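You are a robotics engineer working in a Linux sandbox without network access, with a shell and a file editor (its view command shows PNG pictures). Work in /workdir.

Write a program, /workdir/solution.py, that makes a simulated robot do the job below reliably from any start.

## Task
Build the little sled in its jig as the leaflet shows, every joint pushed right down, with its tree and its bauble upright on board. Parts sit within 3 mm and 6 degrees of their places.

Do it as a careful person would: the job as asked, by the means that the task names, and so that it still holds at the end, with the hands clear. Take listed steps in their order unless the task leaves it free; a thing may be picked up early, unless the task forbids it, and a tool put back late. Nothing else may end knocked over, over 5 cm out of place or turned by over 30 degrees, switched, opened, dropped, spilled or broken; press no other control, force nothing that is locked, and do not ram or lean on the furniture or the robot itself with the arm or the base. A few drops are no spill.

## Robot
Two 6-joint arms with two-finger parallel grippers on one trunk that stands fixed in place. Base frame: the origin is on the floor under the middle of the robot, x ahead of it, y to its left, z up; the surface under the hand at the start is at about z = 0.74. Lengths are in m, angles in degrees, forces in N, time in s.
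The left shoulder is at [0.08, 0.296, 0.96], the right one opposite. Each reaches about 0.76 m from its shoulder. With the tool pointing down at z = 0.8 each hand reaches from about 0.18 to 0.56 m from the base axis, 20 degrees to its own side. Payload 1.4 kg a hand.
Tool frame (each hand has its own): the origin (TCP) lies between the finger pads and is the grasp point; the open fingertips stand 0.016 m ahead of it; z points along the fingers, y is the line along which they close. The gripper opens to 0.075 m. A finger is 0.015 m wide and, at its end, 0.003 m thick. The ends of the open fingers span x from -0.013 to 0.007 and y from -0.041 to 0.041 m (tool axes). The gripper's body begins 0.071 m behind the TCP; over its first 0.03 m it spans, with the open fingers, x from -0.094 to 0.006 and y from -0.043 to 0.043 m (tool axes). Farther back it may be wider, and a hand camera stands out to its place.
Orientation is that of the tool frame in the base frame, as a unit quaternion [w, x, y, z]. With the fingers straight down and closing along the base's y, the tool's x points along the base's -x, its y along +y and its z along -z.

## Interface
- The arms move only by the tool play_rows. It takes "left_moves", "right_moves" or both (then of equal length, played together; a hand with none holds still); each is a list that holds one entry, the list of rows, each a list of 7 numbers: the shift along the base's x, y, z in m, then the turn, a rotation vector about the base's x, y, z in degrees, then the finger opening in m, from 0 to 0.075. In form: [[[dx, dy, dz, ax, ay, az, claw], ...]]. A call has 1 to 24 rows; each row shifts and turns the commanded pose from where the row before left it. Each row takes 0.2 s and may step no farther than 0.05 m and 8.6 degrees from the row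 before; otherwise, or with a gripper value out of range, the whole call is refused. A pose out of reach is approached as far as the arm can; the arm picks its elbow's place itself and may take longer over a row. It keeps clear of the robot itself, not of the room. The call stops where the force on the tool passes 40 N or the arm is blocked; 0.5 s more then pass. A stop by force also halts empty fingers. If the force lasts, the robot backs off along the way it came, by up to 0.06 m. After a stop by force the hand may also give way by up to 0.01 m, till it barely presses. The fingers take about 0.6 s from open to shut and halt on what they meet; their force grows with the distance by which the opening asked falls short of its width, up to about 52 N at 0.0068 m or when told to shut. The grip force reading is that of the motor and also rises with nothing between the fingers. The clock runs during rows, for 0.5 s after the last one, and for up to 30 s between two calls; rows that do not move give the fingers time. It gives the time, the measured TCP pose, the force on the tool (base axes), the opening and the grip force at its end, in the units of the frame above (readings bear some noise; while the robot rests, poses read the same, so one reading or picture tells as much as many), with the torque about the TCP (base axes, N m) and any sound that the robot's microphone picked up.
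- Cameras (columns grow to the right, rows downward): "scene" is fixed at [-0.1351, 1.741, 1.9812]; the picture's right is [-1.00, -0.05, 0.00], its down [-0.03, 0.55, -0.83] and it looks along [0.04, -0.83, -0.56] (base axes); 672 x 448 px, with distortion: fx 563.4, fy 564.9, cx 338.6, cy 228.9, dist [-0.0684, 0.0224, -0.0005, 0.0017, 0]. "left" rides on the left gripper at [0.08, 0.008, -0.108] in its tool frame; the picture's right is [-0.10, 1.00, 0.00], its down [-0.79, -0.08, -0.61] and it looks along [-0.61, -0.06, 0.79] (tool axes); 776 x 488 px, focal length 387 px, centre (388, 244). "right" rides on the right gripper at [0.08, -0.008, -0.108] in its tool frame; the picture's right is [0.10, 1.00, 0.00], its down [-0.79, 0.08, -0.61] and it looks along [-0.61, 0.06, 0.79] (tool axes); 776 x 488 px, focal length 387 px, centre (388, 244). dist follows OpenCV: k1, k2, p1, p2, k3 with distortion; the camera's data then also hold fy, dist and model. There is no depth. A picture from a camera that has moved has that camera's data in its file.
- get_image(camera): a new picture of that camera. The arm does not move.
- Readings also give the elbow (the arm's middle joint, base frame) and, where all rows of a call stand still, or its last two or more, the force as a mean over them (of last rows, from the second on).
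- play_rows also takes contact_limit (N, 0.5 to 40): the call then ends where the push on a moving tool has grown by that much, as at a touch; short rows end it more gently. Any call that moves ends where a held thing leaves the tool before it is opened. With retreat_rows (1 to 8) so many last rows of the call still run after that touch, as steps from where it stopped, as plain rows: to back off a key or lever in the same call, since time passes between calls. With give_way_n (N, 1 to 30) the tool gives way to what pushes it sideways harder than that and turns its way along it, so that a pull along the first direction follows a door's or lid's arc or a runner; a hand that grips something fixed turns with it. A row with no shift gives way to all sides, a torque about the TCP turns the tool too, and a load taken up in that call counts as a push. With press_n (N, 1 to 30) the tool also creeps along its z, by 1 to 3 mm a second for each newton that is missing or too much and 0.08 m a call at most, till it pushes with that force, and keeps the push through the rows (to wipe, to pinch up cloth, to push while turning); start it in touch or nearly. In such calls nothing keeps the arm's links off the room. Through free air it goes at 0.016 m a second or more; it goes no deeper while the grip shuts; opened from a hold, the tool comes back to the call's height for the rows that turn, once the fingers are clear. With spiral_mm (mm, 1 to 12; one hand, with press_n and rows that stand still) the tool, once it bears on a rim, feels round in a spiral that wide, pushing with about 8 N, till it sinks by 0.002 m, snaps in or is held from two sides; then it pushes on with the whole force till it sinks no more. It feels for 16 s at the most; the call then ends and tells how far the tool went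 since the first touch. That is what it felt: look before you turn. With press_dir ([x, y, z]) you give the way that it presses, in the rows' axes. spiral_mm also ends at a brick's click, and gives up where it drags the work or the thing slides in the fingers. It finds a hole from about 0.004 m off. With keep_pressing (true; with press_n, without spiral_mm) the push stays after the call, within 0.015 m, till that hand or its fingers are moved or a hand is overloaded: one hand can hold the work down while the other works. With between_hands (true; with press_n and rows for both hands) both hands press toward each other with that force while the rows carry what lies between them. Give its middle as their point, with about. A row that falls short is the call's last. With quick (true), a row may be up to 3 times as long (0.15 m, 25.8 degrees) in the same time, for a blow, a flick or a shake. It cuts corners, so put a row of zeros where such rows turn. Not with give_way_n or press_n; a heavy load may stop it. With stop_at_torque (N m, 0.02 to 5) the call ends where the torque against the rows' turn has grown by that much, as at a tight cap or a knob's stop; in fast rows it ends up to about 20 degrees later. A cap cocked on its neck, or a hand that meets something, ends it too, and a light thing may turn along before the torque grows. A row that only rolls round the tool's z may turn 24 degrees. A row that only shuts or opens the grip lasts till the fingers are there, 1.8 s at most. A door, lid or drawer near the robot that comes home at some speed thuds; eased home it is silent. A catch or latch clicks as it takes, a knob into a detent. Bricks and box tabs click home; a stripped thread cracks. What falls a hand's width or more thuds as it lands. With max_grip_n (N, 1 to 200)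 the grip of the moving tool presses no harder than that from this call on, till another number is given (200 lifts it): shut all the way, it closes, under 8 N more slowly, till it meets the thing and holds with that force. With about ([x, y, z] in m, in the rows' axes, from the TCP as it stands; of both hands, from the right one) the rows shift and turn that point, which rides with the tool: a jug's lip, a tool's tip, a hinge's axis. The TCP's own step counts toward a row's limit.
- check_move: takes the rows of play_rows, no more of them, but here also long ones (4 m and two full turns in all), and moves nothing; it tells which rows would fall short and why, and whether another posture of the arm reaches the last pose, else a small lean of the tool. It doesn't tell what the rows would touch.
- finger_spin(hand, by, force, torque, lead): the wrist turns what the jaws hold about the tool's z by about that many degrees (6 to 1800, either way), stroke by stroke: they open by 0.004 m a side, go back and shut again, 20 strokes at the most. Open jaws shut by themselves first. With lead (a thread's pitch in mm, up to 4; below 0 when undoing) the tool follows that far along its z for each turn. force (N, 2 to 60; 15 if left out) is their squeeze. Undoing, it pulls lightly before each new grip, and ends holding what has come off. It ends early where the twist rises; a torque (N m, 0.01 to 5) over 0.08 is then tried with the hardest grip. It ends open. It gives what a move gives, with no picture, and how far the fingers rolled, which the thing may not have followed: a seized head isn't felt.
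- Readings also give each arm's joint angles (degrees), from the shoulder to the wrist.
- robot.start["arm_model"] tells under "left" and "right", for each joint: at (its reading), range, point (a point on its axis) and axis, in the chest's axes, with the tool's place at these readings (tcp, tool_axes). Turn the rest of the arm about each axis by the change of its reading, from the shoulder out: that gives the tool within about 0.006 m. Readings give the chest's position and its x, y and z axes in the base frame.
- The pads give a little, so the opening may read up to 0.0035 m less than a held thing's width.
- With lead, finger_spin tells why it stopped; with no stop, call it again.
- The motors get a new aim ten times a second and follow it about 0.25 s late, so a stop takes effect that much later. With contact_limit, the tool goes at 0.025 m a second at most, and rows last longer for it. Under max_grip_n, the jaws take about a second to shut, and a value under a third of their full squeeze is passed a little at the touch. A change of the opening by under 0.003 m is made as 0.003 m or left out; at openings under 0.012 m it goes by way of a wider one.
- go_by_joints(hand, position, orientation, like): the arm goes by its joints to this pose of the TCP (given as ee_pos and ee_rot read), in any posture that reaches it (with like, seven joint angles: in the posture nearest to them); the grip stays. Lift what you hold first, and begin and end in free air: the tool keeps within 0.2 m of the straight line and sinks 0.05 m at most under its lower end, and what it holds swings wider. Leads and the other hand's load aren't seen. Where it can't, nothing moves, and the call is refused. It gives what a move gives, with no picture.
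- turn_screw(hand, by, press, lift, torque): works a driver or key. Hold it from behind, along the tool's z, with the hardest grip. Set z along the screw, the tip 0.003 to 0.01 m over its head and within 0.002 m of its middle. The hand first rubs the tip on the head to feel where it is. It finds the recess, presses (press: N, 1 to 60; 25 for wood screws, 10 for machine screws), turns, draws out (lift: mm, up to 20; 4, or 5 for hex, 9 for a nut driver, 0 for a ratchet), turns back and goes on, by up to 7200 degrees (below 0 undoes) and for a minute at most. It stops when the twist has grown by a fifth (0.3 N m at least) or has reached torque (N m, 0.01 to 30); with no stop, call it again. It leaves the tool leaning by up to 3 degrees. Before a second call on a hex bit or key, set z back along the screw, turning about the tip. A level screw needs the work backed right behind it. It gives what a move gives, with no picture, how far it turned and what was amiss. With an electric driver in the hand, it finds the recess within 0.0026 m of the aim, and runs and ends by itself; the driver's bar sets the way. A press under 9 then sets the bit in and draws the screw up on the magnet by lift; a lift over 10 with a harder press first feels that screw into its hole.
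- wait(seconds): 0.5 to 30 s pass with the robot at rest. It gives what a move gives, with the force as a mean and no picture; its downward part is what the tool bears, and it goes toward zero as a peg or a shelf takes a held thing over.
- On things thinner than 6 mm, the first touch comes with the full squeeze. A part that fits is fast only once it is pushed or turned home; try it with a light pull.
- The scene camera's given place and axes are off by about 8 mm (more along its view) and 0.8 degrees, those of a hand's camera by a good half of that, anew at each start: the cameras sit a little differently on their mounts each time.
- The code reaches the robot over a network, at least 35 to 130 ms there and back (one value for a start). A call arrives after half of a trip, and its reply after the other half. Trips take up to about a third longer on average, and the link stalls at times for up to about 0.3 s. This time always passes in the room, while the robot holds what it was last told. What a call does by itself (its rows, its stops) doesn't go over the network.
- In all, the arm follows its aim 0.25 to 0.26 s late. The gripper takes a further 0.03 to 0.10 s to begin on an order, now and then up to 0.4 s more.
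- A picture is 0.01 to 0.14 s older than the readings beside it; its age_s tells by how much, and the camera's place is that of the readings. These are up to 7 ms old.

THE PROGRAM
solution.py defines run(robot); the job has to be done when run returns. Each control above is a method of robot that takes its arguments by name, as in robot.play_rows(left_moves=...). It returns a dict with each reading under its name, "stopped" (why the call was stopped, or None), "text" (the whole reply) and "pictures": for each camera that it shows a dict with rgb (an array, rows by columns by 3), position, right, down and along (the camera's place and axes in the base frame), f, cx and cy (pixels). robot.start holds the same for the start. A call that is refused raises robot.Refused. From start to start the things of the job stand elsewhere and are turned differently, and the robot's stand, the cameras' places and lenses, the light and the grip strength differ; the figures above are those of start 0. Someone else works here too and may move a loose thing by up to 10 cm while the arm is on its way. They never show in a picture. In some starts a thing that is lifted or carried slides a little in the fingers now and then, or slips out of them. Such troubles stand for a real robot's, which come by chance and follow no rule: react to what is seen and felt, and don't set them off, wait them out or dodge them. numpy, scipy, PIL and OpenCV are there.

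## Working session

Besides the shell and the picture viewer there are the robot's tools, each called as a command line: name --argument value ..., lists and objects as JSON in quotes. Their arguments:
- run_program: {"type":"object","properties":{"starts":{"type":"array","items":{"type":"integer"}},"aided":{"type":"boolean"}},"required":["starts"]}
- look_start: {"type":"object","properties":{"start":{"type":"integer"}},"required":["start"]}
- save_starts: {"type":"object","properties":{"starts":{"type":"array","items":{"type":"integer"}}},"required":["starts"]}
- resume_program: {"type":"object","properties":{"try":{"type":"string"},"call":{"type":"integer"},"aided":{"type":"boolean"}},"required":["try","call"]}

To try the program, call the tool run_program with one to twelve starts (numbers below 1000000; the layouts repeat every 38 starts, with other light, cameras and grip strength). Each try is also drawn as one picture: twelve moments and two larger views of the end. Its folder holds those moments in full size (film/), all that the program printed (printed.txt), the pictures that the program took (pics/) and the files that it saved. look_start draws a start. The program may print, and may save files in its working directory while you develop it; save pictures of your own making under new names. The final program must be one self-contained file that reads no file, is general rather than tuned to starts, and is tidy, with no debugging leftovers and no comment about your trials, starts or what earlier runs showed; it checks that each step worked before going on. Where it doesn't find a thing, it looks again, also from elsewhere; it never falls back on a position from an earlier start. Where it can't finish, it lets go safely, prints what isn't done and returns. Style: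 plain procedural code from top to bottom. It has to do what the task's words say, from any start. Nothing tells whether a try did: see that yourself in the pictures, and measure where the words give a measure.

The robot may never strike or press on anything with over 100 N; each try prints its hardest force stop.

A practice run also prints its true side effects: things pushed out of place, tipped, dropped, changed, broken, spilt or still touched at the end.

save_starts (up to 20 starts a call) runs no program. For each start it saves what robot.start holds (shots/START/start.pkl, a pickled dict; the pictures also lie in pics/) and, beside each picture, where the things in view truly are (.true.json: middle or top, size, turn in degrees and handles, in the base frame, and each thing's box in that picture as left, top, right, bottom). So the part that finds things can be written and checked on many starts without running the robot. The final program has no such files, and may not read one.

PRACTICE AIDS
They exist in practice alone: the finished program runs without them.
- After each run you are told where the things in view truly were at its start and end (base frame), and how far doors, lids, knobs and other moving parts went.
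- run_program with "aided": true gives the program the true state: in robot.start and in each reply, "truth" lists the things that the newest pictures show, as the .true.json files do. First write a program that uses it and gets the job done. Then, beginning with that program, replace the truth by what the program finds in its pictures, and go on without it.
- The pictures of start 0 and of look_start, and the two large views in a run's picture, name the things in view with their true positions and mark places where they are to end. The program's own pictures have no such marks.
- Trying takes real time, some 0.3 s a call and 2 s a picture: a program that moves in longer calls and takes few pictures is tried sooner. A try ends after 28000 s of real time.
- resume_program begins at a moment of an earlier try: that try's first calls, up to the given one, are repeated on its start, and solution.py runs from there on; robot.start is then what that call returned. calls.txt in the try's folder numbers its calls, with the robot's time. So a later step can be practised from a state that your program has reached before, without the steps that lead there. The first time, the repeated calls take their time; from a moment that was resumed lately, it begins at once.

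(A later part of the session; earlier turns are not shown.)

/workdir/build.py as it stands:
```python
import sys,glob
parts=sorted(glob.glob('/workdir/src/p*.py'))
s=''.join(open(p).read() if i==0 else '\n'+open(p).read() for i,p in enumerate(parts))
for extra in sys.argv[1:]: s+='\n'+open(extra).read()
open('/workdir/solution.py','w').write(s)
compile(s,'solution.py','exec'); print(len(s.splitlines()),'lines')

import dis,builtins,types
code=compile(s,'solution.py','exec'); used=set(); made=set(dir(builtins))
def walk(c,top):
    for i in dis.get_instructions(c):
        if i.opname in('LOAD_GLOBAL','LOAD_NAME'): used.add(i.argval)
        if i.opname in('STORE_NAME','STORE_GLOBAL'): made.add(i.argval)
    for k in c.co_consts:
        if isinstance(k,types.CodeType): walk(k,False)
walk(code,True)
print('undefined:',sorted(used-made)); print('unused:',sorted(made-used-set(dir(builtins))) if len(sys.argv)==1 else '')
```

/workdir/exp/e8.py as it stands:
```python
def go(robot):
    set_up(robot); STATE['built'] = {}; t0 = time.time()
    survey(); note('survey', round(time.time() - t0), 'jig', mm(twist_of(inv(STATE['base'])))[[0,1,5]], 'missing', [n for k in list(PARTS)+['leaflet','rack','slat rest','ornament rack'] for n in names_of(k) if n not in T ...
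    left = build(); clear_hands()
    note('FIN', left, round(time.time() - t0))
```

```bash
cd /workdir && sed -n 1,95p src/p9_job.py; cat src/p3_arms.py
```

```text
# ---------------------------------------------------------------- the job

STEPS = [("runner", at(0, -GAUGE, 8)), ("runner", at(0, GAUGE, 8)), ("bearer", at(POST, 0, 38)), ("bearer", at(-POST, 0, 38)),
         ("wide slat", at(0, 0, 60)), ("narrow slat", at(0, -PEG, 60)), ("narrow slat", at(0, PEG, 60)),
         ("backrest", at(BACK_POST, 0, 38)), ("tow bar", at(FORK, 0, 64)), ("tree", at(TREE_HOLE, 0, 55)),
         ("bauble", at(BAUBLE_HOLE, 0, 86))]
CARRIED_BY = {"bearer": ("runner", Y * GAUGE), "backrest": ("runner", Y * GAUGE), "tow bar": ("runner", Y * GAUGE),
              "wide slat": ("bearer", X * POST), "narrow slat": ("bearer", X * POST),
              "tree": ("wide slat", X * 10), "bauble": ("wide slat", X * 10)}


def drift_of(kind, place):
    """How the joints for a part stand off their drawn places, as a level move of the world."""
    if kind not in CARRIED_BY:
        return at(-2.5)
    carrier, half = CARRIED_BY[kind]
    joints, moved = place[:3, 3] + UP * 0.01 + np.array([half, -half]) * MM, []
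    for joint in joints:
        name = min((n for n in STATE["built"] if THINGS[n]["kind"] == carrier), key=lambda n: norm(STATE["built"][n][:3, 3] - joint))
        drawn = nearest_twin(carrier, STATE["built"][name], THINGS[name]["T"])
        moved.append(apply(THINGS[name]["T"] @ inv(drawn), joint))
    R = turn(z=np.clip(heading(moved[0] - moved[1]) - heading(half), -0.7, 0.7))
    return pose((np.mean(moved, 0) - R @ joints.mean(0)) * (1, 1, 0) - X * 2.3 * MM * (kind == "bearer" and len(STATE["built"]) == 2), R)


def drawn_place(name):
    return nearest_twin(THINGS[name]["kind"], STATE["built"][name], THINGS[name]["T"])


def shun(kind, move, dislike):
    """Adds a cost to the grasps that are like one that failed."""
    grasps, failed = grasps_of(kind)[0], twins(kind, at()) @ move["grasp"]
    like = ((grasps[:, :3, 2] @ failed[:, :3, 2].T > 0.97) & (grasps[:, :3, 1] @ failed[:, :3, 1].T > 0.9)
            & (cdist(grasps[:, :3, 3], failed[:, :3, 3]) < 0.015)).any(1)
    dislike.reshape(2, -1)[HANDS.index(move["hand"])] += 5 * like


def goals_for(kind, place):
    return [(place, 0)] + [(place @ pose(R=turn(y=a)), 3.5 - 0.35 * a) for a in (-5, -10, -15, -20) if kind == "backrest"]


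def make_way(name):
    """Moves a loose part that keeps the fingers from this one. Returns whether there was one to move."""
    loose = [n for n in THINGS if THINGS[n]["kind"] in PARTS and n != name and n not in STATE["built"]]
    loose.sort(key=lambda n: norm(THINGS[n]["T"][:3, 3] - THINGS[name]["T"][:3, 3]))
    return any(grasp_cost(name, n) < grasp_cost(name) - 1 and move_aside(n) for n in loose[:3])


def move_aside(name):
    return bring(name, THINGS[name]["kind"], dict(STEPS)[THINGS[name]["kind"]], aside=True)


def bring(name, kind, place, aside=False):
    """Brings a part into its place, or only aside, whatever happens to it on the way. Returns whether it got there."""
    dislike, match = np.zeros(2 * len(grasps_of(kind)[0])), MATCH[kind]
    if name not in THINGS:
        search(name, kind, place[:3, 3])
    for _ in range(9):
        if kind == "bauble" and name in THINGS and search(name, kind, THINGS[name]["T"][:3, 3]):
            note("cap", mm(twist_of(THINGS[name]["T"])))
            if THINGS[name]["T"][2, 2] > np.cos(np.radians(5)) and THINGS[name]["T"][2, 3] < 0.05:
                THINGS[name]["T"] = pose(THINGS[name]["T"][:3, 3])
        move = name in THINGS and plan_move(name, goals_for(kind, place), dislike, False if aside else None)
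        note(name, "plan", move and (move["hand"], move["final"], "%.1f" % move["cost"], "%.0f" % (move["width"] / MM)), move and mm(twist_of(move["to"] @ move["grasp"] @ pose(R=DOWNWARD))))
        if not move and name in THINGS and not aside and make_way(name):
            continue
        if not move:
            return False
        hand, goal_now = move["hand"], lambda: (drift_of(kind, place) if move["final"] else at()) @ move["to"]
        trouble = grasp(name, move, match) or lift(hand) or put(name, move, goal_now)
        if trouble == "not in":
            note("TROUBLE", trouble)
            trouble = put(name, move, goal_now)
        if not trouble and (aside or move["final"]):
            STATE["built"].update({} if aside else {name: place})
            return True
        if trouble: note("TROUBLE", trouble)
        if trouble and ARMS[hand]["holds"] and holding(hand):
            shun(kind, move, dislike)
            set_aside(hand, name, move["from"])
        if ARMS[hand]["holds"] and holding(hand):
            return False
        if ARMS[hand]["holds"] or trouble in ("moved", "missed"):
            last = place_of(name) if ARMS[hand]["holds"] else move["from"]
            ARMS[hand]["holds"] = None
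            if search(name, kind, apply(last, middle_of(kind))):
                match -= 0.1 * alike(kind, THINGS[name]["T"], move["from"], 3 * MM)
            note("SEARCH", name in THINGS and mm(gap(last, THINGS[name]["T"])))
        if trouble in ("no way", "blocked", "missed"):
            shun(kind, move, dislike)
    return False


def inspect():

# ---------------------------------------------------------------- the arms
# Joints: turn, shoulder, elbow, wrist pitch, wrist side, roll. An arm's readings miss the true grip
# by a "bias" that a Kalman filter learns from the pictures: a shift of the shoulder, a twist of the
# tool, joint offsets, sag under gravity and a passing error in each joint.

SHOULDERS = {"left": np.array([0.06, 0.3, 0.96]), "right": np.array([0.06, -0.3, 0.96])}
LINKS = np.array([(0, 0, 0), (0.02, 0, 0), (0, 0, 0.264), (0.245, 0, 0.06), (0.074, 0, 0), (0, 0, 0)])
JOINT_AXES = np.eye(3)[[2, 1, 1, 1, 2, 0]]
JOINT_SIGNS = {"left": (-1, 1, 1, 1, 1, -1), "right": (1, 1, 1, 1, -1, 1)}
TOOL = pose((0.1663, 0, -0.044), turn(y=90))
LIMITS = np.array([(-140, 140), (-88, 118), (-62, 85), (-88, 88), (-88, 88), (-118, 118)])
STIFFNESS, FLEX, SLACK = np.array([80, 80, 80, 10, 10, 10]), 0.075, np.array([0.15, 0.35, 0.25, 0.2, 0.2, 0.25])
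SHIFT, TWIST, OFFSET, SAG, PASSING = slice(0, 3), slice(3, 9), slice(9, 15), slice(15, 21), slice(21, 27)
BIAS_SD = np.r_[[0.008] * 3, [0.005] * 3, [2.0] * 3, 1.5, [1.0] * 5, [0.3] * 6, [0.15] * 3, [0.3] * 3]


def joint_frames(hand, q):
    frames = [pose(SHOULDERS[hand])]
    for link, R in zip(LINKS, Rotation.from_rotvec(JOINT_AXES * q[:, None], degrees=True).as_matrix()):
        frames.append(frames[-1] @ pose(link, R))
    return np.array(frames[1:] + [frames[-1] @ TOOL])


def joints_for(hand, T):
    """Joint angles for tool poses in the base frame, and how many degrees the tightest joint has left."""
    W = T @ inv(TOOL)
    x, y, z = np.moveaxis(W[..., :3, 3] - SHOULDERS[hand], -1, 0)
    yaw = np.arctan2(y, x)
    c, s = np.cos(yaw)[..., None], np.sin(yaw)[..., None]
    ahead, aside = c * W[..., 0, :3] + s * W[..., 1, :3], c * W[..., 1, :3] - s * W[..., 0, :3]
    pitch = np.arctan2(-W[..., 2, 0], ahead[..., 0])
    out, up = np.hypot(x, y) - LINKS[1, 0] - LINKS[4, 0] * np.cos(pitch), z + LINKS[4, 0] * np.sin(pitch)
    upper, fore = norm(LINKS[2:4])
    bend = np.arccos(((out ** 2 + up ** 2 - upper ** 2 - fore ** 2) / (2 * upper * fore)).clip(-1, 1))
    shoulder = np.arctan2(out, up) - np.arctan2(fore * np.sin(bend), upper + fore * np.cos(bend))
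    elbow = bend - np.arctan2(LINKS[3, 0], LINKS[3, 2])
    q = np.degrees(np.stack([yaw, shoulder, elbow, pitch - shoulder - elbow, np.arcsin(aside[..., 0].clip(-1, 1)),
                             np.arctan2(-aside[..., 2], aside[..., 1])], -1))
    return q, np.minimum(q - LIMITS[:, 0], LIMITS[:, 1] - q).min(-1)


def joint_errors(hand, q, bias):
    frames = joint_frames(hand, q)
    masses = ((2, 1.0, frames[2, :3, 3]), (3, 0.8, frames[3, :3, 3]), (6, 0.8, apply(frames[5], (0.06, 0, 0))))
    load = [sum(mass * np.cross(p - frames[i, :3, 3], -9.8 * UP) @ frames[i, :3, :3] @ JOINT_AXES[i]
                for last, mass, p in masses if i < last) for i in range(6)]
    return bias[OFFSET] + bias[SAG] * load + bias[PASSING]


def true_pose(hand, q, bias):
    T = joint_frames(hand, q + joint_errors(hand, q, bias))[-1]
    return STATE["base"] @ shifted(T, bias[SHIFT]) @ twist(bias[TWIST])


def rough_joints(hand, T):
    """Joints and their margin for world poses of the grip, with the joint errors of the present posture."""
    arm = ARMS[hand]
    q, margin = joints_for(hand, pose(-arm["bias"][SHIFT]) @ inv(STATE["base"]) @ T @ inv(twist(arm["bias"][TWIST])))
    q = q - joint_errors(hand, arm["joints"], arm["bias"])
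    return q, np.minimum(margin, np.minimum(q - LIMITS[:, 0], LIMITS[:, 1] - q).min(-1))


def posture_for(hand, T):
    """What the joints read when the grip is at the world pose T."""
    arm, q = ARMS[hand], rough_joints(hand, T)[0]
    return q + joint_errors(hand, arm["joints"], arm["bias"]) - joint_errors(hand, q, arm["bias"])


def reading_for(hand, T):
    return joint_frames(hand, posture_for(hand, T))[-1]


def bias_rows(hand, q):
    bias = ARMS[hand]["bias"]
    back = inv(true_pose(hand, q, bias))
    return np.array([twist_of(back @ true_pose(hand, q, bias + step)) / step.max() for step in np.diag(BIAS_SD) / 20]).T


def learn(view):
    """Takes the fitted pose of a view's hand into its arm's bias."""
    hand, arm = view["hand"], ARMS[view["hand"]]
    J = bias_rows(hand, view["joints"])
    prior = J @ arm["covariance"] @ J.T
    gain = arm["covariance"] @ J.T @ inv(prior)
    for _ in range(2):
        arm["bias"] = arm["bias"] + gain @ twist_of(inv(true_pose(hand, view["joints"], arm["bias"])) @ view["T"])
    arm["covariance"] = arm["covariance"] - gain @ (prior - view["covariance"]) @ gain.T
    arm["T"] = true_pose(hand, arm["joints"], arm["bias"])


def forget(hand, q_before, q):
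    """The passing errors fade as the arm moves."""
    arm, kept = ARMS[hand], np.ones(len(BIAS_SD))
    kept[PASSING] = np.exp(-(norm(q - q_before) + 0.3) / 20)
    arm["bias"] = arm["bias"] * kept
    arm["covariance"] = arm["covariance"] * np.outer(kept, kept) + np.diag((1 - kept ** 2) * BIAS_SD ** 2)


def read_pose(hand, reply):
    q = (np.delete(reply[hand + "_joint angles"], 2) - (0, 0, 90, 0, 90, 0)) * JOINT_SIGNS[hand]
    return pose(reply[hand + "_ee_pos"], joint_frames(hand, q)[-1, :3, :3])


def take_readings(reply):
    """A loaded joint bends beyond its motor, by a share of what that motor lags behind its command."""
    for hand, arm in ARMS.items():
        read = read_pose(hand, reply)
        q = (1 + FLEX) * joints_for(hand, read)[0] - FLEX * joints_for(hand, arm["aim"])[0]
        forget(hand, arm.get("joints", q), q)
        arm.update(read=read, joints=q, T=true_pose(hand, q, arm["bias"]), width=reply[hand + "_width"],
                   squeeze=reply[hand + "_finger_force"],
                   force=STATE["base"][:3, :3] @ reply.get(hand + "_mean force", reply[hand + "_contact_force"]))


def set_up(robot):
    SHAPES.update(make_shapes())
    STATE.update(robot=robot, base=pose(-TABLE * UP))
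    for hand in HANDS:
        ARMS[hand] = {"bias": np.zeros(len(BIAS_SD)), "covariance": np.diag(BIAS_SD ** 2), "claw": OPEN,
                      "aim": read_pose(hand, robot.start), "holds": None, "adrift": False}
    take_readings(robot.start)
    for hand, arm in ARMS.items():
        picture = robot.start["pictures"][hand]
        axes = Rotation.from_matrix(np.array([picture[key] for key in ("right", "down", "along")]).T).as_matrix()
        arm["camera"] = inv(arm["read"]) @ pose(picture["position"], axes)


def expect(view):
    """Puts a view where its arm's readings and bias say that it was taken."""
    arm, J = ARMS[view["hand"]], bias_rows(view["hand"], view["joints"])
    view["T"] = true_pose(view["hand"], view["joints"], arm["bias"])
    view["prior"] = view["covariance"] = J @ arm["covariance"] @ J.T
    return view


def look(hand):
    return expect(make_view(hand, STATE["robot"].get_image(camera=hand)["pictures"][hand]))


# ---------------------------------------------------------------- moving

TABLE, OPEN = 0.74, 0.075


def play(hand, aims, claw=None, rest=0, stride=0.045, swing=8.0, **options):
    """Takes the commanded pose (base frame) through the aims. Returns why it fell short, if it did."""
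    arm, rows, last = ARMS[hand], [], ARMS[hand]["aim"]
    arm["claw"] = arm["claw"] if claw is None else float(np.clip(claw, 0, OPEN))
    for aim in aims:
        step, last = gap(last, aim), aim
        count = int(max(norm(step[:3]) / stride, norm(step[3:]) / swing)) + 1
        rows += [[*step / count, arm["claw"]]] * count
    rows = np.array(rows + [[0] * 6 + [arm["claw"]]] * rest)
    for some in np.split(rows, range(24, len(rows), 24)):
        reply = STATE["robot"].play_rows(**{hand + "_moves": [some.tolist()]}, **options)
        short = re.search(r"out of reach.*row (\d+):.*short by ([\d.]+) m", reply["text"])
        if short:
            some, arm["adrift"] = some[:int(short[1])], True
            some[-1] *= max(1 - float(short[2]) / max(norm(some[-1, :3]), 1e-6), 0)
        for row in some:
            arm["aim"] = pose(arm["aim"][:3, 3] + row[:3], turn(*row[3:6]) @ arm["aim"][:3, :3])
        if reply["stopped"]:
            arm["aim"], arm["adrift"] = read_pose(hand, reply), True
        take_readings(reply)
        if reply["stopped"] or short:
            return reply["stopped"] or "out of reach"
    return None


def glide(hand, T, **options):
    return play(hand, [reading_for(hand, T)], **options)


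def resync(hand):
    """In free air the command leads each joint by no more than its friction."""
    arm = ARMS[hand]
    q = joints_for(hand, arm["read"])[0]
    arm.update(aim=joint_frames(hand, q + (joints_for(hand, arm["aim"])[0] - q).clip(-SLACK, SLACK))[-1], adrift=False)


def swing_through(hand, postures):
    """Moves the joints evenly from posture to posture, pausing at each."""
    start, aims = joints_for(hand, ARMS[hand]["aim"])[0], []
    for end in postures:
        steps = np.linspace(start, end, int(abs(end - start).max() / 5) + 2)
        aims += [joint_frames(hand, q)[-1] for q in (*steps[1:], end)]
        start = end
    stopped = play(hand, aims)
    if not stopped:
        resync(hand)
    return stopped


def nudge(hand, T):
    """Moves the command by what the grip still lacks of T, without letting it run far ahead of a hand that is
    held up. The shoulder moves in jerks, so it is left alone where the other joints can make up for it."""
    arm = ARMS[hand]
    frames, miss = joint_frames(hand, arm["joints"]), posture_for(hand, T) - arm["joints"]
    axes = np.einsum("ijk,ik->ij", frames[:6, :3, :3], JOINT_AXES)
    J = (np.c_[np.radians(np.cross(axes, frames[6, :3, 3] - frames[:6, :3, 3])), axes] / spread(0.3, 0.5, 0.8)).T
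    step = np.linalg.lstsq(J * (1, 0, 1, 1, 1, 1), J @ miss, rcond=None)[0]
    step = miss if norm(J @ (step - miss)) > 1.2 else 0.85 * step
    lead = joints_for(hand, arm["aim"])[0] - arm["joints"]
    lead *= min(0.014 / max(norm(gap(frames[-1], arm["aim"])[:3]), 1e-6), 1)
    return play(hand, [joint_frames(hand, arm["joints"] + lead + step)[-1]], rest=1, stride=0.015)


def wander(hand, T):
    """By how much the grip's height strays from move to move at T: the straighter the arm, the more."""
    return MM / np.sin(np.radians(np.clip(rough_joints(hand, T)[0][2] + 76, 18, 90)))


def miss_of(hand, T):
    """How far the grip is from T; its height and its turn count less."""
    return norm(gap(ARMS[hand]["T"], T) * (1, 1, 0.6 * MM / wander(hand, T), 0.5 * MM, 0.5 * MM, 0.5 * MM))


def settle(hand, T, within=0.8 * MM, tries=7):
    """Glides to T and works off what the joints' friction leaves, more easily content with each try."""
    for i in range(tries):
        if miss_of(hand, T) < within * (1 + 0.2 * i):
            break
        chance = 2 * (wander(hand, T) - MM)
        stopped = nudge(hand, shifted(T, 0.6 * UP * np.clip(ARMS[hand]["T"][2, 3] - T[2, 3], -chance, chance)))
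        if stopped:
            return stopped
    return None


def loaded_aim(hand, T, force, point):
    """The command under which the arm, held at T, bears on a point with a force (both in the world frame)."""
    bias, q = ARMS[hand]["bias"], posture_for(hand, T)
    frames = STATE["base"] @ pose(bias[SHIFT]) @ joint_frames(hand, q + joint_errors(hand, q, bias))[:6]
    torque = (np.cross(point - frames[:, :3, 3], force) * np.einsum("ijk,ik->ij", frames[:, :3, :3], JOINT_AXES)).sum(1)
    return joint_frames(hand, q + np.degrees(torque / STIFFNESS) * (1 + FLEX))[-1]


def relax(hand):
    """Takes the load off an arm that bears on something."""
    arm = ARMS[hand]
    play(hand, [arm["read"]], stride=0.012, rest=3)
    for _ in range(4):
        if arm["adrift"] and norm(arm["force"]) > 6:
            eased = loaded_aim(hand, arm["T"], 0.7 * arm["force"], arm["T"][:3, 3])
            play(hand, [eased @ inv(arm["read"]) @ arm["aim"]], stride=0.012, rest=3)
```

```bash
cd /workdir && time python3 dev/plan.py 51:128 51:150 51:126 51:114 2>&1 | cut -c1-400
```

```text
51:128 L14 [568.  83.   0.] runn:l3 runn:l3 bear:l8 bear:l2 wide:l4 narr:l4 narr:r13 back:l20t20 tow :r20l2 tree:r4 baub:r8 97s 721MB
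51:150 L36 [530. 137.   1.] runn:l2 runn:l2 bear:l9 bear:l1 wide:l3 narr:l2 narr:l10 back:l11t15 tow :r13 tree:r4 baub:l2 69s 1227MB
51:126 L12 [525.  72.   1.] ASIDE tow bar l24 runn:l3 runn:l2 bear:l5 bear:l1 wide:r5 narr:l3 narr:r8 back:l15t15 tow :l2 tree:r3 baub:r5 118s 1447MB
51:114 L0 [521. 133.   0.] runn:l2 runn:l2 bear:l8 bear:l1 wide:l3 narr:l2 narr:l5 back:l9t10 tow :r23l2 tree:r8 baub:r6 113s 1447MB
real	6m37.232s
user	11m9.722s
sys	0m2.361s
```

```bash
cd /workdir && python3 build.py dev/aid.py exp/e8.py
```

```text
2432 lines
undefined: []
unused: 
```

run_program --starts '[114,121,123,124,126,150]' --aided true

```text
start 114: the program ran to its end; ended at 1232 s after 1121 calls; force stops 0; side effects: none; picture: runs/053_start114/film.png
truly, at the start (base frame, m): sled runner middle [0.454, 0.29, 0.778], turned -87.0 degrees; sled runner middle [0.457, 0.245, 0.778], turned -87.0 degrees; cross bearer middle [0.328, 0.129, 0.756], turned -152.0 degrees; cross bearer middle [0.649, 0.284, 0.756], turned 66.0 degrees; backrest middle [0.524, 0.376, 0.784], turned -87.0 degrees; narrow slat middle [0.444, -0.049, 0.756], turned -96.0 degrees; narrow slat middle [0.431, -0.169, 0.756], turned -96.0 degrees; wide slat middle [0.438, -0.109, 0.756], turned -96.0 degrees; tow bar middle [0.672, -0.061, 0.748], turned -69.0 degrees; small bauble middle [0.634, -0.077, 0.772], turned 40.0 degrees; mini yarn tree middle [0.567, -0.213, 0.75], turned 5.0 degrees; green mailer left front ear middle [0.355, -0.413, 0.741], turned to -0.0 degrees (shut 90.0, open 0.0); green mailer front wall middle [0.353, -0.53, 0.741], turned to -0.0 degrees (shut 90.0, open 0.0); green mailer left outer wall middle [0.425, -0.395, 0.741], turned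 to -0.0 degrees (shut 90.0, open 0.0); green mailer left wall top middle [0.425, -0.36, 0.741], turned to -0.0 degrees (shut 90.0, open 0.0); green mailer middle [0.425, -0.53, 0.741], turned -90.0 degrees
truly, at the end (base frame, m): sled runner middle [0.507, 0.17, 0.782], turned -90.0 degrees; sled runner middle [0.507, 0.091, 0.782], turned -90.0 degrees; cross bearer middle [0.467, 0.131, 0.795], turned 90.0 degrees; cross bearer middle [0.572, 0.13, 0.794], turned -90.0 degrees; backrest middle [0.608, 0.131, 0.818], turned -90.0 degrees; narrow slat middle [0.52, 0.089, 0.805], turned -90.0 degrees; narrow slat middle [0.52, 0.173, 0.804], turned -90.0 degrees; wide slat middle [0.52, 0.131, 0.804], turned -90.0 degrees; tow bar middle [0.404, 0.131, 0.805], turned -90.0 degrees; small bauble middle [0.54, 0.131, 0.836], turned 42.0 degrees; mini yarn tree middle [0.492, 0.132, 0.835], turned 2.0 degrees; green mailer left front ear middle [0.355, -0.413, 0.741], turned to -0.0 degrees (shut 90.0, open 0.0); green mailer front wall middle [0.353, -0.53, 0.741], turned to -0.0 degrees (shut 90.0, open 0.0); green mailer left outer wall middle [0.425, -0.395, 0.741], turned to -0.0 degrees (shut 90.0, open 0.0); green mailer left wall top middle [0.425, -0.36, 0.741], turned to -0.0 degrees (shut 90.0, open 0.0); green mailer left inner wall middle [0.425, -0.326, 0.741], turned to -0.0 degrees (shut 90.0, open 0.0)
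truly, parts that move: green mailer left front ear turns from 90 (shut) to 0 (open) degrees: -0 at the start, -0 to -0 on the way, -0 at the end; green mailer front wall turns from 90 (shut) to 0 (open) degrees: -0 at the start, -0 to -0 on the way, -0 at the end; green mailer left outer wall turns from 90 (shut) to 0 (open) degrees: -0 at the start, -0 to -0 on the way, -0 at the end; green mailer left wall top turns from 90 (shut) to 0 (open) degrees: -0 at the start, -0 to -0 on the way, -0 at the end; green mailer left inner wall turns from 90 (shut) to 0 (open) degrees: -0 at the start, -0 to -0 on the way, -0 at the end; green mailer left back ear turns from 90 (shut) to 0 (open) degrees: 0 at the start, 0 to 0 on the way, 0 at the end; green mailer left lid wing turns from 90 (shut) to 0 (open) degrees: 0 at the start, 0 to 0 on the way, 0 at the end

start 121: the program ran to its end; ended at 1010 s after 944 calls; force stops 0; side effects: none; picture: runs/053_start121/film.png
truly, at the start (base frame, m): sled runner middle [0.481, 0.287, 0.778], turned -81.0 degrees; sled runner middle [0.488, 0.243, 0.778], turned -81.0 degrees; cross bearer middle [0.394, 0.356, 0.76], turned -81.0 degrees; cross bearer middle [0.463, 0.367, 0.76], turned -81.0 degrees; backrest middle [0.542, 0.38, 0.784], turned -81.0 degrees; narrow slat middle [0.377, -0.026, 0.756], turned -80.0 degrees; narrow slat middle [0.398, -0.144, 0.756], turned -80.0 degrees; wide slat middle [0.388, -0.085, 0.756], turned -80.0 degrees; tow bar middle [0.672, 0.024, 0.748], turned 112.0 degrees; small bauble middle [0.641, -0.084, 0.772], turned 93.0 degrees; mini yarn tree middle [0.739, -0.14, 0.777], turned 12.0 degrees; green mailer left front ear middle [0.355, -0.413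, 0.741], turned to -0.0 degrees (shut 90.0, open 0.0); green mailer left outer wall middle [0.425, -0.395, 0.741], turned to -0.0 degrees (shut 90.0, open 0.0); green mailer front wall middle [0.353, -0.53, 0.741], turned to -0.0 degrees (shut 90.0, open 0.0); green mailer left wall top middle [0.425, -0.36, 0.741], turned to -0.0 degrees (shut 90.0, open 0.0); green mailer left inner wall middle [0.425, -0.326, 0.741], turned to -0.0 degrees (shut 90.0, open 0.0)
truly, at the end (base frame, m): sled runner middle [0.507, 0.17, 0.782], turned -90.0 degrees; sled runner middle [0.507, 0.091, 0.782], turned -90.0 degrees; cross bearer middle [0.468, 0.131, 0.794], turned -90.0 degrees; cross bearer middle [0.572, 0.131, 0.794], turned -90.0 degrees; backrest middle [0.609, 0.13, 0.818], turned -90.0 degrees; narrow slat middle [0.52, 0.089, 0.803], turned -90.0 degrees; narrow slat middle [0.52, 0.173, 0.803], turned -90.0 degrees; wide slat middle [0.52, 0.131, 0.803], turned -90.0 degrees; tow bar middle [0.405, 0.131, 0.804], turned 90.0 degrees; small bauble middle [0.54, 0.13, 0.835], turned 122.0 degrees; mini yarn tree middle [0.492, 0.13, 0.834], turned 26.0 degrees; green mailer left front ear middle [0.355, -0.413, 0.741], turned to -0.0 degrees (shut 90.0, open 0.0); green mailer front wall middle [0.353, -0.53, 0.741], turned to -0.0 degrees (shut 90.0, open 0.0); green mailer left outer wall middle [0.425, -0.395, 0.741], turned to -0.0 degrees (shut 90.0, open 0.0); green mailer left wall top middle [0.425, -0.36, 0.741], turned to -0.0 degrees (shut 90.0, open 0.0); green mailer left inner wall middle [0.425, -0.326, 0.741], turned to -0.0 degrees (shut 90.0, open 0.0)
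truly, parts that move: green mailer left front ear turns from 90 (shut) to 0 (open) degrees: -0 at the start, -0 to -0 on the way, -0 at the end; green mailer left outer wall turns from 90 (shut) to 0 (open) degrees: -0 at the start, -0 to -0 on the way, -0 at the end; green mailer front wall turns from 90 (shut) to 0 (open) degrees: -0 at the start, -0 to -0 on the way, -0 at the end; green mailer left wall top turns from 90 (shut) to 0 (open) degrees: -0 at the start, -0 to -0 on the way, -0 at the end; green mailer left inner wall turns from 90 (shut) to 0 (open) degrees: -0 at the start, -0 to -0 on the way, -0 at the end; green mailer left back ear turns from 90 (shut) to 0 (open) degrees: 0 at the start, 0 to 0 on the way, 0 at the end; green mailer left lid wing turns from 90 (shut) to 0 (open) degrees: 0 at the start, 0 to 0 on the way, 0 at the end; green mailer back wall turns from 90 (shut) to 0 (open) degrees: -0 at the start, -0 to -0 on the way, -0 at the end

start 123: the program ran to its end; ended at 426 s after 365 calls; force stops 0; side effects: sledge seat is still touched; picture: runs/053_start123/film.png
truly, at the start (base frame, m): sled runner middle [0.408, 0.253, 0.778], turned -94.0 degrees; sled runner middle [0.405, 0.208, 0.778], turned -94.0 degrees; cross bearer middle [0.293, 0.106, 0.756], turned 84.0 degrees; cross bearer middle [0.465, 0.166, 0.756], turned -178.0 degrees; backrest middle [0.488, 0.331, 0.784], turned -94.0 degrees; narrow slat middle [0.359, -0.034, 0.756], turned -86.0 degrees; narrow slat middle [0.369, -0.154, 0.756], turned -86.0 degrees; wide slat middle [0.364, -0.094, 0.756], turned -86.0 degrees; tow bar middle [0.532, -0.008, 0.748], turned -8.0 degrees; small bauble middle [0.574, -0.261,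 0.758], turned -132.0 degrees; mini yarn tree middle [0.433, -0.272, 0.777], turned 157.0 degrees; clear dome middle [0.387, 0.58, 0.777], turned -90.0 degrees; green mailer left front ear middle [0.305, -0.463, 0.741], turned to -0.0 degrees (shut 90.0, open 0.0); green mailer left outer wall middle [0.375, -0.445, 0.741], turned to -0.0 degrees (shut 90.0, open 0.0); green mailer left wall top middle [0.375, -0.41, 0.741], turned to -0.0 degrees (shut 90.0, open 0.0); green mailer left inner wall middle [0.375, -0.376, 0.741], turned to -0.0 degrees (shut 90.0, open 0.0)
truly, at the end (base frame, m): sled runner middle [0.457, 0.118, 0.782], turned -90.0 degrees; sled runner middle [0.457, 0.039, 0.782], turned -90.0 degrees; cross bearer middle [0.417, 0.078, 0.794], turned 90.0 degrees; cross bearer middle [0.522, 0.078, 0.794], turned 90.0 degrees; backrest middle [0.488, 0.331, 0.784], turned -94.0 degrees; narrow slat middle [0.359, -0.034, 0.756], turned -86.0 degrees; narrow slat middle [0.369, -0.154, 0.756], turned -86.0 degrees; wide slat middle [0.301, 0.415, 0.991], turned -66.0 degrees; tow bar middle [0.532, -0.008, 0.748], turned -8.0 degrees; small bauble middle [0.574, -0.261, 0.758], turned -132.0 degrees; mini yarn tree middle [0.433, -0.272, 0.777], turned 157.0 degrees; green mailer left front ear middle [0.305, -0.463, 0.741], turned to -0.0 degrees (shut 90.0, open 0.0); green mailer left outer wall middle [0.375, -0.445, 0.741], turned to -0.0 degrees (shut 90.0, open 0.0); green mailer left wall top middle [0.375, -0.41, 0.741], turned to -0.0 degrees (shut 90.0, open 0.0); green mailer left inner wall middle [0.375, -0.376, 0.741], turned to -0.0 degrees (shut 90.0, open 0.0); clear dome middle [0.387, 0.58, 0.777], turned -90.0 degrees
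truly, parts that move: green mailer left front ear turns from 90 (shut) to 0 (open) degrees: -0 at the start, -0 to -0 on the way, -0 at the end; green mailer left outer wall turns from 90 (shut) to 0 (open) degrees: -0 at the start, -0 to -0 on the way, -0 at the end; green mailer left wall top turns from 90 (shut) to 0 (open) degrees: -0 at the start, -0 to -0 on the way, -0 at the end; green mailer left inner wall turns from 90 (shut) to 0 (open) degrees: -0 at the start, -0 to -0 on the way, -0 at the end; green mailer front wall turns from 90 (shut) to 0 (open) degrees: -0 at the start, -0 to -0 on the way, -0 at the end; green mailer left back ear turns from 90 (shut) to 0 (open) degrees: 0 at the start, 0 to 0 on the way, 0 at the end; green mailer left lid wing turns from 90 (shut) to 0 (open) degrees: 0 at the start, 0 to 0 on the way, 0 at the end

start 124: the program ran to its end; ended at 1139 s after 1035 calls; force stops 0; side effects: none; picture: runs/053_start124/film.png
truly, at the start (base frame, m): sled runner middle [0.416, 0.232, 0.778], turned -97.0 degrees; sled runner middle [0.411, 0.188, 0.778], turned -97.0 degrees; cross bearer middle [0.283, 0.325, 0.744], turned 94.0 degrees; cross bearer middle [0.421, 0.314, 0.76], turned -97.0 degrees; backrest middle [0.5, 0.305, 0.784], turned -97.0 degrees; narrow slat middle [0.332, -0.077, 0.756], turned -61.0 degrees; narrow slat middle [0.391, -0.182, 0.756], turned -61.0 degrees; wide slat middle [0.361, -0.129, 0.756], turned -61.0 degrees; tow bar middle [0.429, -0.3, 0.748], turned -177.0 degrees; small bauble middle [0.624, -0.009, 0.772], turned 28.0 degrees; mini yarn tree middle [0.614, -0.102, 0.777], turned 29.0 degrees; green mailer left front ear middle [0.305, -0.463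, 0.741], turned to -0.0 degrees (shut 90.0, open 0.0); slotted rack middle [0.431, 0.271, 0.745], turned -97.0 degrees; green mailer left outer wall middle [0.375, -0.445, 0.741], turned to -0.0 degrees (shut 90.0, open 0.0); green mailer left wall top middle [0.375, -0.41, 0.741], turned to -0.0 degrees (shut 90.0, open 0.0); green mailer left inner wall middle [0.375, -0.376, 0.741], turned to -0.0 degrees (shut 90.0, open 0.0)
truly, at the end (base frame, m): sled runner middle [0.457, 0.119, 0.782], turned -90.0 degrees; sled runner middle [0.457, 0.039, 0.782], turned -90.0 degrees; cross bearer middle [0.418, 0.079, 0.794], turned 90.0 degrees; cross bearer middle [0.523, 0.079, 0.794], turned 90.0 degrees; backrest middle [0.559, 0.077, 0.821], turned -90.0 degrees; narrow slat middle [0.47, 0.037, 0.804], turned -90.0 degrees; narrow slat middle [0.47, 0.121, 0.803], turned -90.0 degrees; wide slat middle [0.47, 0.079, 0.803], turned -90.0 degrees; tow bar middle [0.355, 0.079, 0.805], turned -90.0 degrees; small bauble middle [0.624, -0.009, 0.772], turned 28.0 degrees; mini yarn tree middle [0.644, -0.072, 0.75], turned -61.0 degrees; green mailer left front ear middle [0.305, -0.463, 0.741], turned to -0.0 degrees (shut 90.0, open 0.0); green mailer left wall top middle [0.375, -0.41, 0.741], turned to -0.0 degrees (shut 90.0, open 0.0); green mailer left outer wall middle [0.375, -0.445, 0.741], turned to -0.0 degrees (shut 90.0, open 0.0); green mailer left inner wall middle [0.375, -0.376, 0.741], turned to -0.0 degrees (shut 90.0, open 0.0); clear dome middle [0.387, 0.58, 0.777], turned -90.0 degrees
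truly, parts that move: green mailer left front ear turns from 90 (shut) to 0 (open) degrees: -0 at the start, -0 to -0 on the way, -0 at the end; green mailer left outer wall turns from 90 (shut) to 0 (open) degrees: -0 at the start, -0 to -0 on the way, -0 at the end; green mailer left wall top turns from 90 (shut) to 0 (open) degrees: -0 at the start, -0 to -0 on the way, -0 at the end; green mailer left inner wall turns from 90 (shut) to 0 (open) degrees: -0 at the start, -0 to -0 on the way, -0 at the end; green mailer front wall turns from 90 (shut) to 0 (open) degrees: -0 at the start, -0 to -0 on the way, -0 at the end; green mailer left back ear turns from 90 (shut) to 0 (open) degrees: 0 at the start, 0 to 0 on the way, 0 at the end; green mailer left lid wing turns from 90 (shut) to 0 (open) degrees: 0 at the start, 0 to 0 on the way, 0 at the end; green mailer tuck flap turns from 90 (shut) to 0 (open) degrees: -0 at the start, -0 to -0 on the way, -0 at the end

start 126: the program ran to its end; ended at 1001 s after 1087 calls; force stops 1, the hardest at 47 N; side effects: none; picture: runs/053_start126/film.png
truly, at the start (base frame, m): sled runner middle [0.487, 0.234, 0.778], turned -100.0 degrees; sled runner middle [0.48, 0.19, 0.778], turned -100.0 degrees; cross bearer middle [0.39, 0.419, 0.756], turned 179.0 degrees; cross bearer middle [0.497, 0.316, 0.76], turned -100.0 degrees; backrest middle [0.575, 0.302, 0.784], turned -100.0 degrees; narrow slat middle [0.383, -0.096, 0.756], turned -73.0 degrees; narrow slat middle [0.418, -0.211, 0.756], turned -73.0 degrees; wide slat middle [0.4, -0.154, 0.756], turned -73.0 degrees; tow bar middle [0.674, 0.069, 0.748], turned 68.0 degrees; small bauble middle [0.648, -0.066, 0.772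], turned -44.0 degrees; mini yarn tree middle [0.656, -0.212, 0.777], turned 154.0 degrees; green mailer left front ear middle [0.355, -0.463, 0.741], turned to -0.0 degrees (shut 90.0, open 0.0); green mailer left wall top middle [0.425, -0.41, 0.741], turned to -0.0 degrees (shut 90.0, open 0.0); green mailer left outer wall middle [0.425, -0.445, 0.741], turned to -0.0 degrees (shut 90.0, open 0.0); green mailer left inner wall middle [0.425, -0.376, 0.741], turned to -0.0 degrees (shut 90.0, open 0.0); green mailer front wall middle [0.353, -0.58, 0.741], turned to -0.0 degrees (shut 90.0, open 0.0)
truly, at the end (base frame, m): sled runner middle [0.507, 0.12, 0.782], turned -90.0 degrees; sled runner middle [0.507, 0.04, 0.782], turned -90.0 degrees; cross bearer middle [0.468, 0.08, 0.794], turned 90.0 degrees; cross bearer middle [0.573, 0.08, 0.794], turned -90.0 degrees; backrest middle [0.608, 0.08, 0.818], turned -90.0 degrees; narrow slat middle [0.52, 0.038, 0.804], turned -90.0 degrees; narrow slat middle [0.52, 0.122, 0.804], turned -90.0 degrees; wide slat middle [0.52, 0.08, 0.803], turned -90.0 degrees; tow bar middle [0.405, 0.08, 0.804], turned 90.0 degrees; small bauble middle [0.541, 0.08, 0.836], turned -45.0 degrees; mini yarn tree middle [0.492, 0.08, 0.834], turned 167.0 degrees; green mailer left front ear middle [0.355, -0.463, 0.741], turned to -0.0 degrees (shut 90.0, open 0.0); green mailer left wall top middle [0.425, -0.41, 0.741], turned to -0.0 degrees (shut 90.0, open 0.0); green mailer left inner wall middle [0.425, -0.376, 0.741], turned to -0.0 degrees (shut 90.0, open 0.0); green mailer left outer wall middle [0.425, -0.445, 0.741], turned to -0.0 degrees (shut 90.0, open 0.0); clear dome middle [0.437, 0.58, 0.777], turned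 -90.0 degrees
truly, parts that move: green mailer left front ear turns from 90 (shut) to 0 (open) degrees: -0 at the start, -0 to -0 on the way, -0 at the end; green mailer left wall top turns from 90 (shut) to 0 (open) degrees: -0 at the start, -0 to -0 on the way, -0 at the end; green mailer left outer wall turns from 90 (shut) to 0 (open) degrees: -0 at the start, -0 to -0 on the way, -0 at the end; green mailer left inner wall turns from 90 (shut) to 0 (open) degrees: -0 at the start, -0 to -0 on the way, -0 at the end; green mailer front wall turns from 90 (shut) to 0 (open) degrees: -0 at the start, -0 to -0 on the way, -0 at the end; green mailer left back ear turns from 90 (shut) to 0 (open) degrees: 0 at the start, 0 to 0 on the way, 0 at the end; green mailer left lid wing turns from 90 (shut) to 0 (open) degrees: 0 at the start, 0 to 0 on the way, 0 at the end

start 150: the program ran to its end; ended at 1509 s after 1610 calls; force stops 0; side effects: none; picture: runs/053_start150/film.png
truly, at the start (base frame, m): sled runner middle [0.466, 0.295, 0.778], turned -89.0 degrees; sled runner middle [0.468, 0.25, 0.778], turned -89.0 degrees; cross bearer middle [0.355, 0.463, 0.756], turned -142.0 degrees; cross bearer middle [0.669, 0.176, 0.756], turned -105.0 degrees; backrest middle [0.54, 0.378, 0.784], turned -89.0 degrees; narrow slat middle [0.405, -0.051, 0.756], turned -81.0 degrees; narrow slat middle [0.424, -0.169, 0.756], turned -81.0 degrees; wide slat middle [0.415, -0.11, 0.756], turned -81.0 degrees; tow bar middle [0.698, -0.116, 0.748], turned -128.0 degrees; small bauble middle [0.479, 0.012, 0.772], turned -6.0 degrees; mini yarn tree middle [0.557, -0.102, 0.777], turned -115.0 degrees; green mailer left front ear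 middle [0.355, -0.413, 0.741], turned to -0.0 degrees (shut 90.0, open 0.0); green mailer front wall middle [0.353, -0.53, 0.741], turned to -0.0 degrees (shut 90.0, open 0.0); green mailer left outer wall middle [0.425, -0.395, 0.741], turned to -0.0 degrees (shut 90.0, open 0.0); green mailer left wall top middle [0.425, -0.36, 0.741], turned to -0.0 degrees (shut 90.0, open 0.0); green mailer left inner wall middle [0.425, -0.326, 0.741], turned to -0.0 degrees (shut 90.0, open 0.0)
truly, at the end (base frame, m): sled runner middle [0.507, 0.17, 0.782], turned -90.0 degrees; sled runner middle [0.507, 0.09, 0.782], turned -90.0 degrees; cross bearer middle [0.467, 0.13, 0.795], turned 90.0 degrees; cross bearer middle [0.572, 0.13, 0.794], turned -90.0 degrees; backrest middle [0.609, 0.129, 0.819], turned -90.0 degrees; narrow slat middle [0.52, 0.088, 0.804], turned -90.0 degrees; narrow slat middle [0.52, 0.172, 0.804], turned -90.0 degrees; wide slat middle [0.52, 0.13, 0.804], turned -90.0 degrees; tow bar middle [0.404, 0.131, 0.805], turned -89.0 degrees; small bauble middle [0.541, 0.13, 0.836], turned 24.0 degrees; mini yarn tree middle [0.492, 0.131, 0.835], turned -128.0 degrees; green mailer left front ear middle [0.355, -0.413, 0.741], turned to -0.0 degrees (shut 90.0, open 0.0); green mailer front wall middle [0.353, -0.53, 0.741], turned to -0.0 degrees (shut 90.0, open 0.0); green mailer left outer wall middle [0.425, -0.395, 0.741], turned to -0.0 degrees (shut 90.0, open 0.0); green mailer left wall top middle [0.425, -0.36, 0.741], turned to -0.0 degrees (shut 90.0, open 0.0); green mailer left inner wall middle [0.425, -0.326, 0.741], turned to -0.0 degrees (shut 90.0, open 0.0)
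truly, parts that move: green mailer left front ear turns from 90 (shut) to 0 (open) degrees: -0 at the start, -0 to -0 on the way, -0 at the end; green mailer front wall turns from 90 (shut) to 0 (open) degrees: -0 at the start, -0 to -0 on the way, -0 at the end; green mailer left outer wall turns from 90 (shut) to 0 (open) degrees: -0 at the start, -0 to -0 on the way, -0 at the end; green mailer left wall top turns from 90 (shut) to 0 (open) degrees: -0 at the start, -0 to -0 on the way, -0 at the end; green mailer left inner wall turns from 90 (shut) to 0 (open) degrees: -0 at the start, -0 to -0 on the way, -0 at the end; green mailer left back ear turns from 90 (shut) to 0 (open) degrees: 0 at the start, 0 to 0 on the way, 0 at the end; green mailer left lid wing turns from 90 (shut) to 0 (open) degrees: 0 at the start, 0 to 0 on the way, 0 at the end
```

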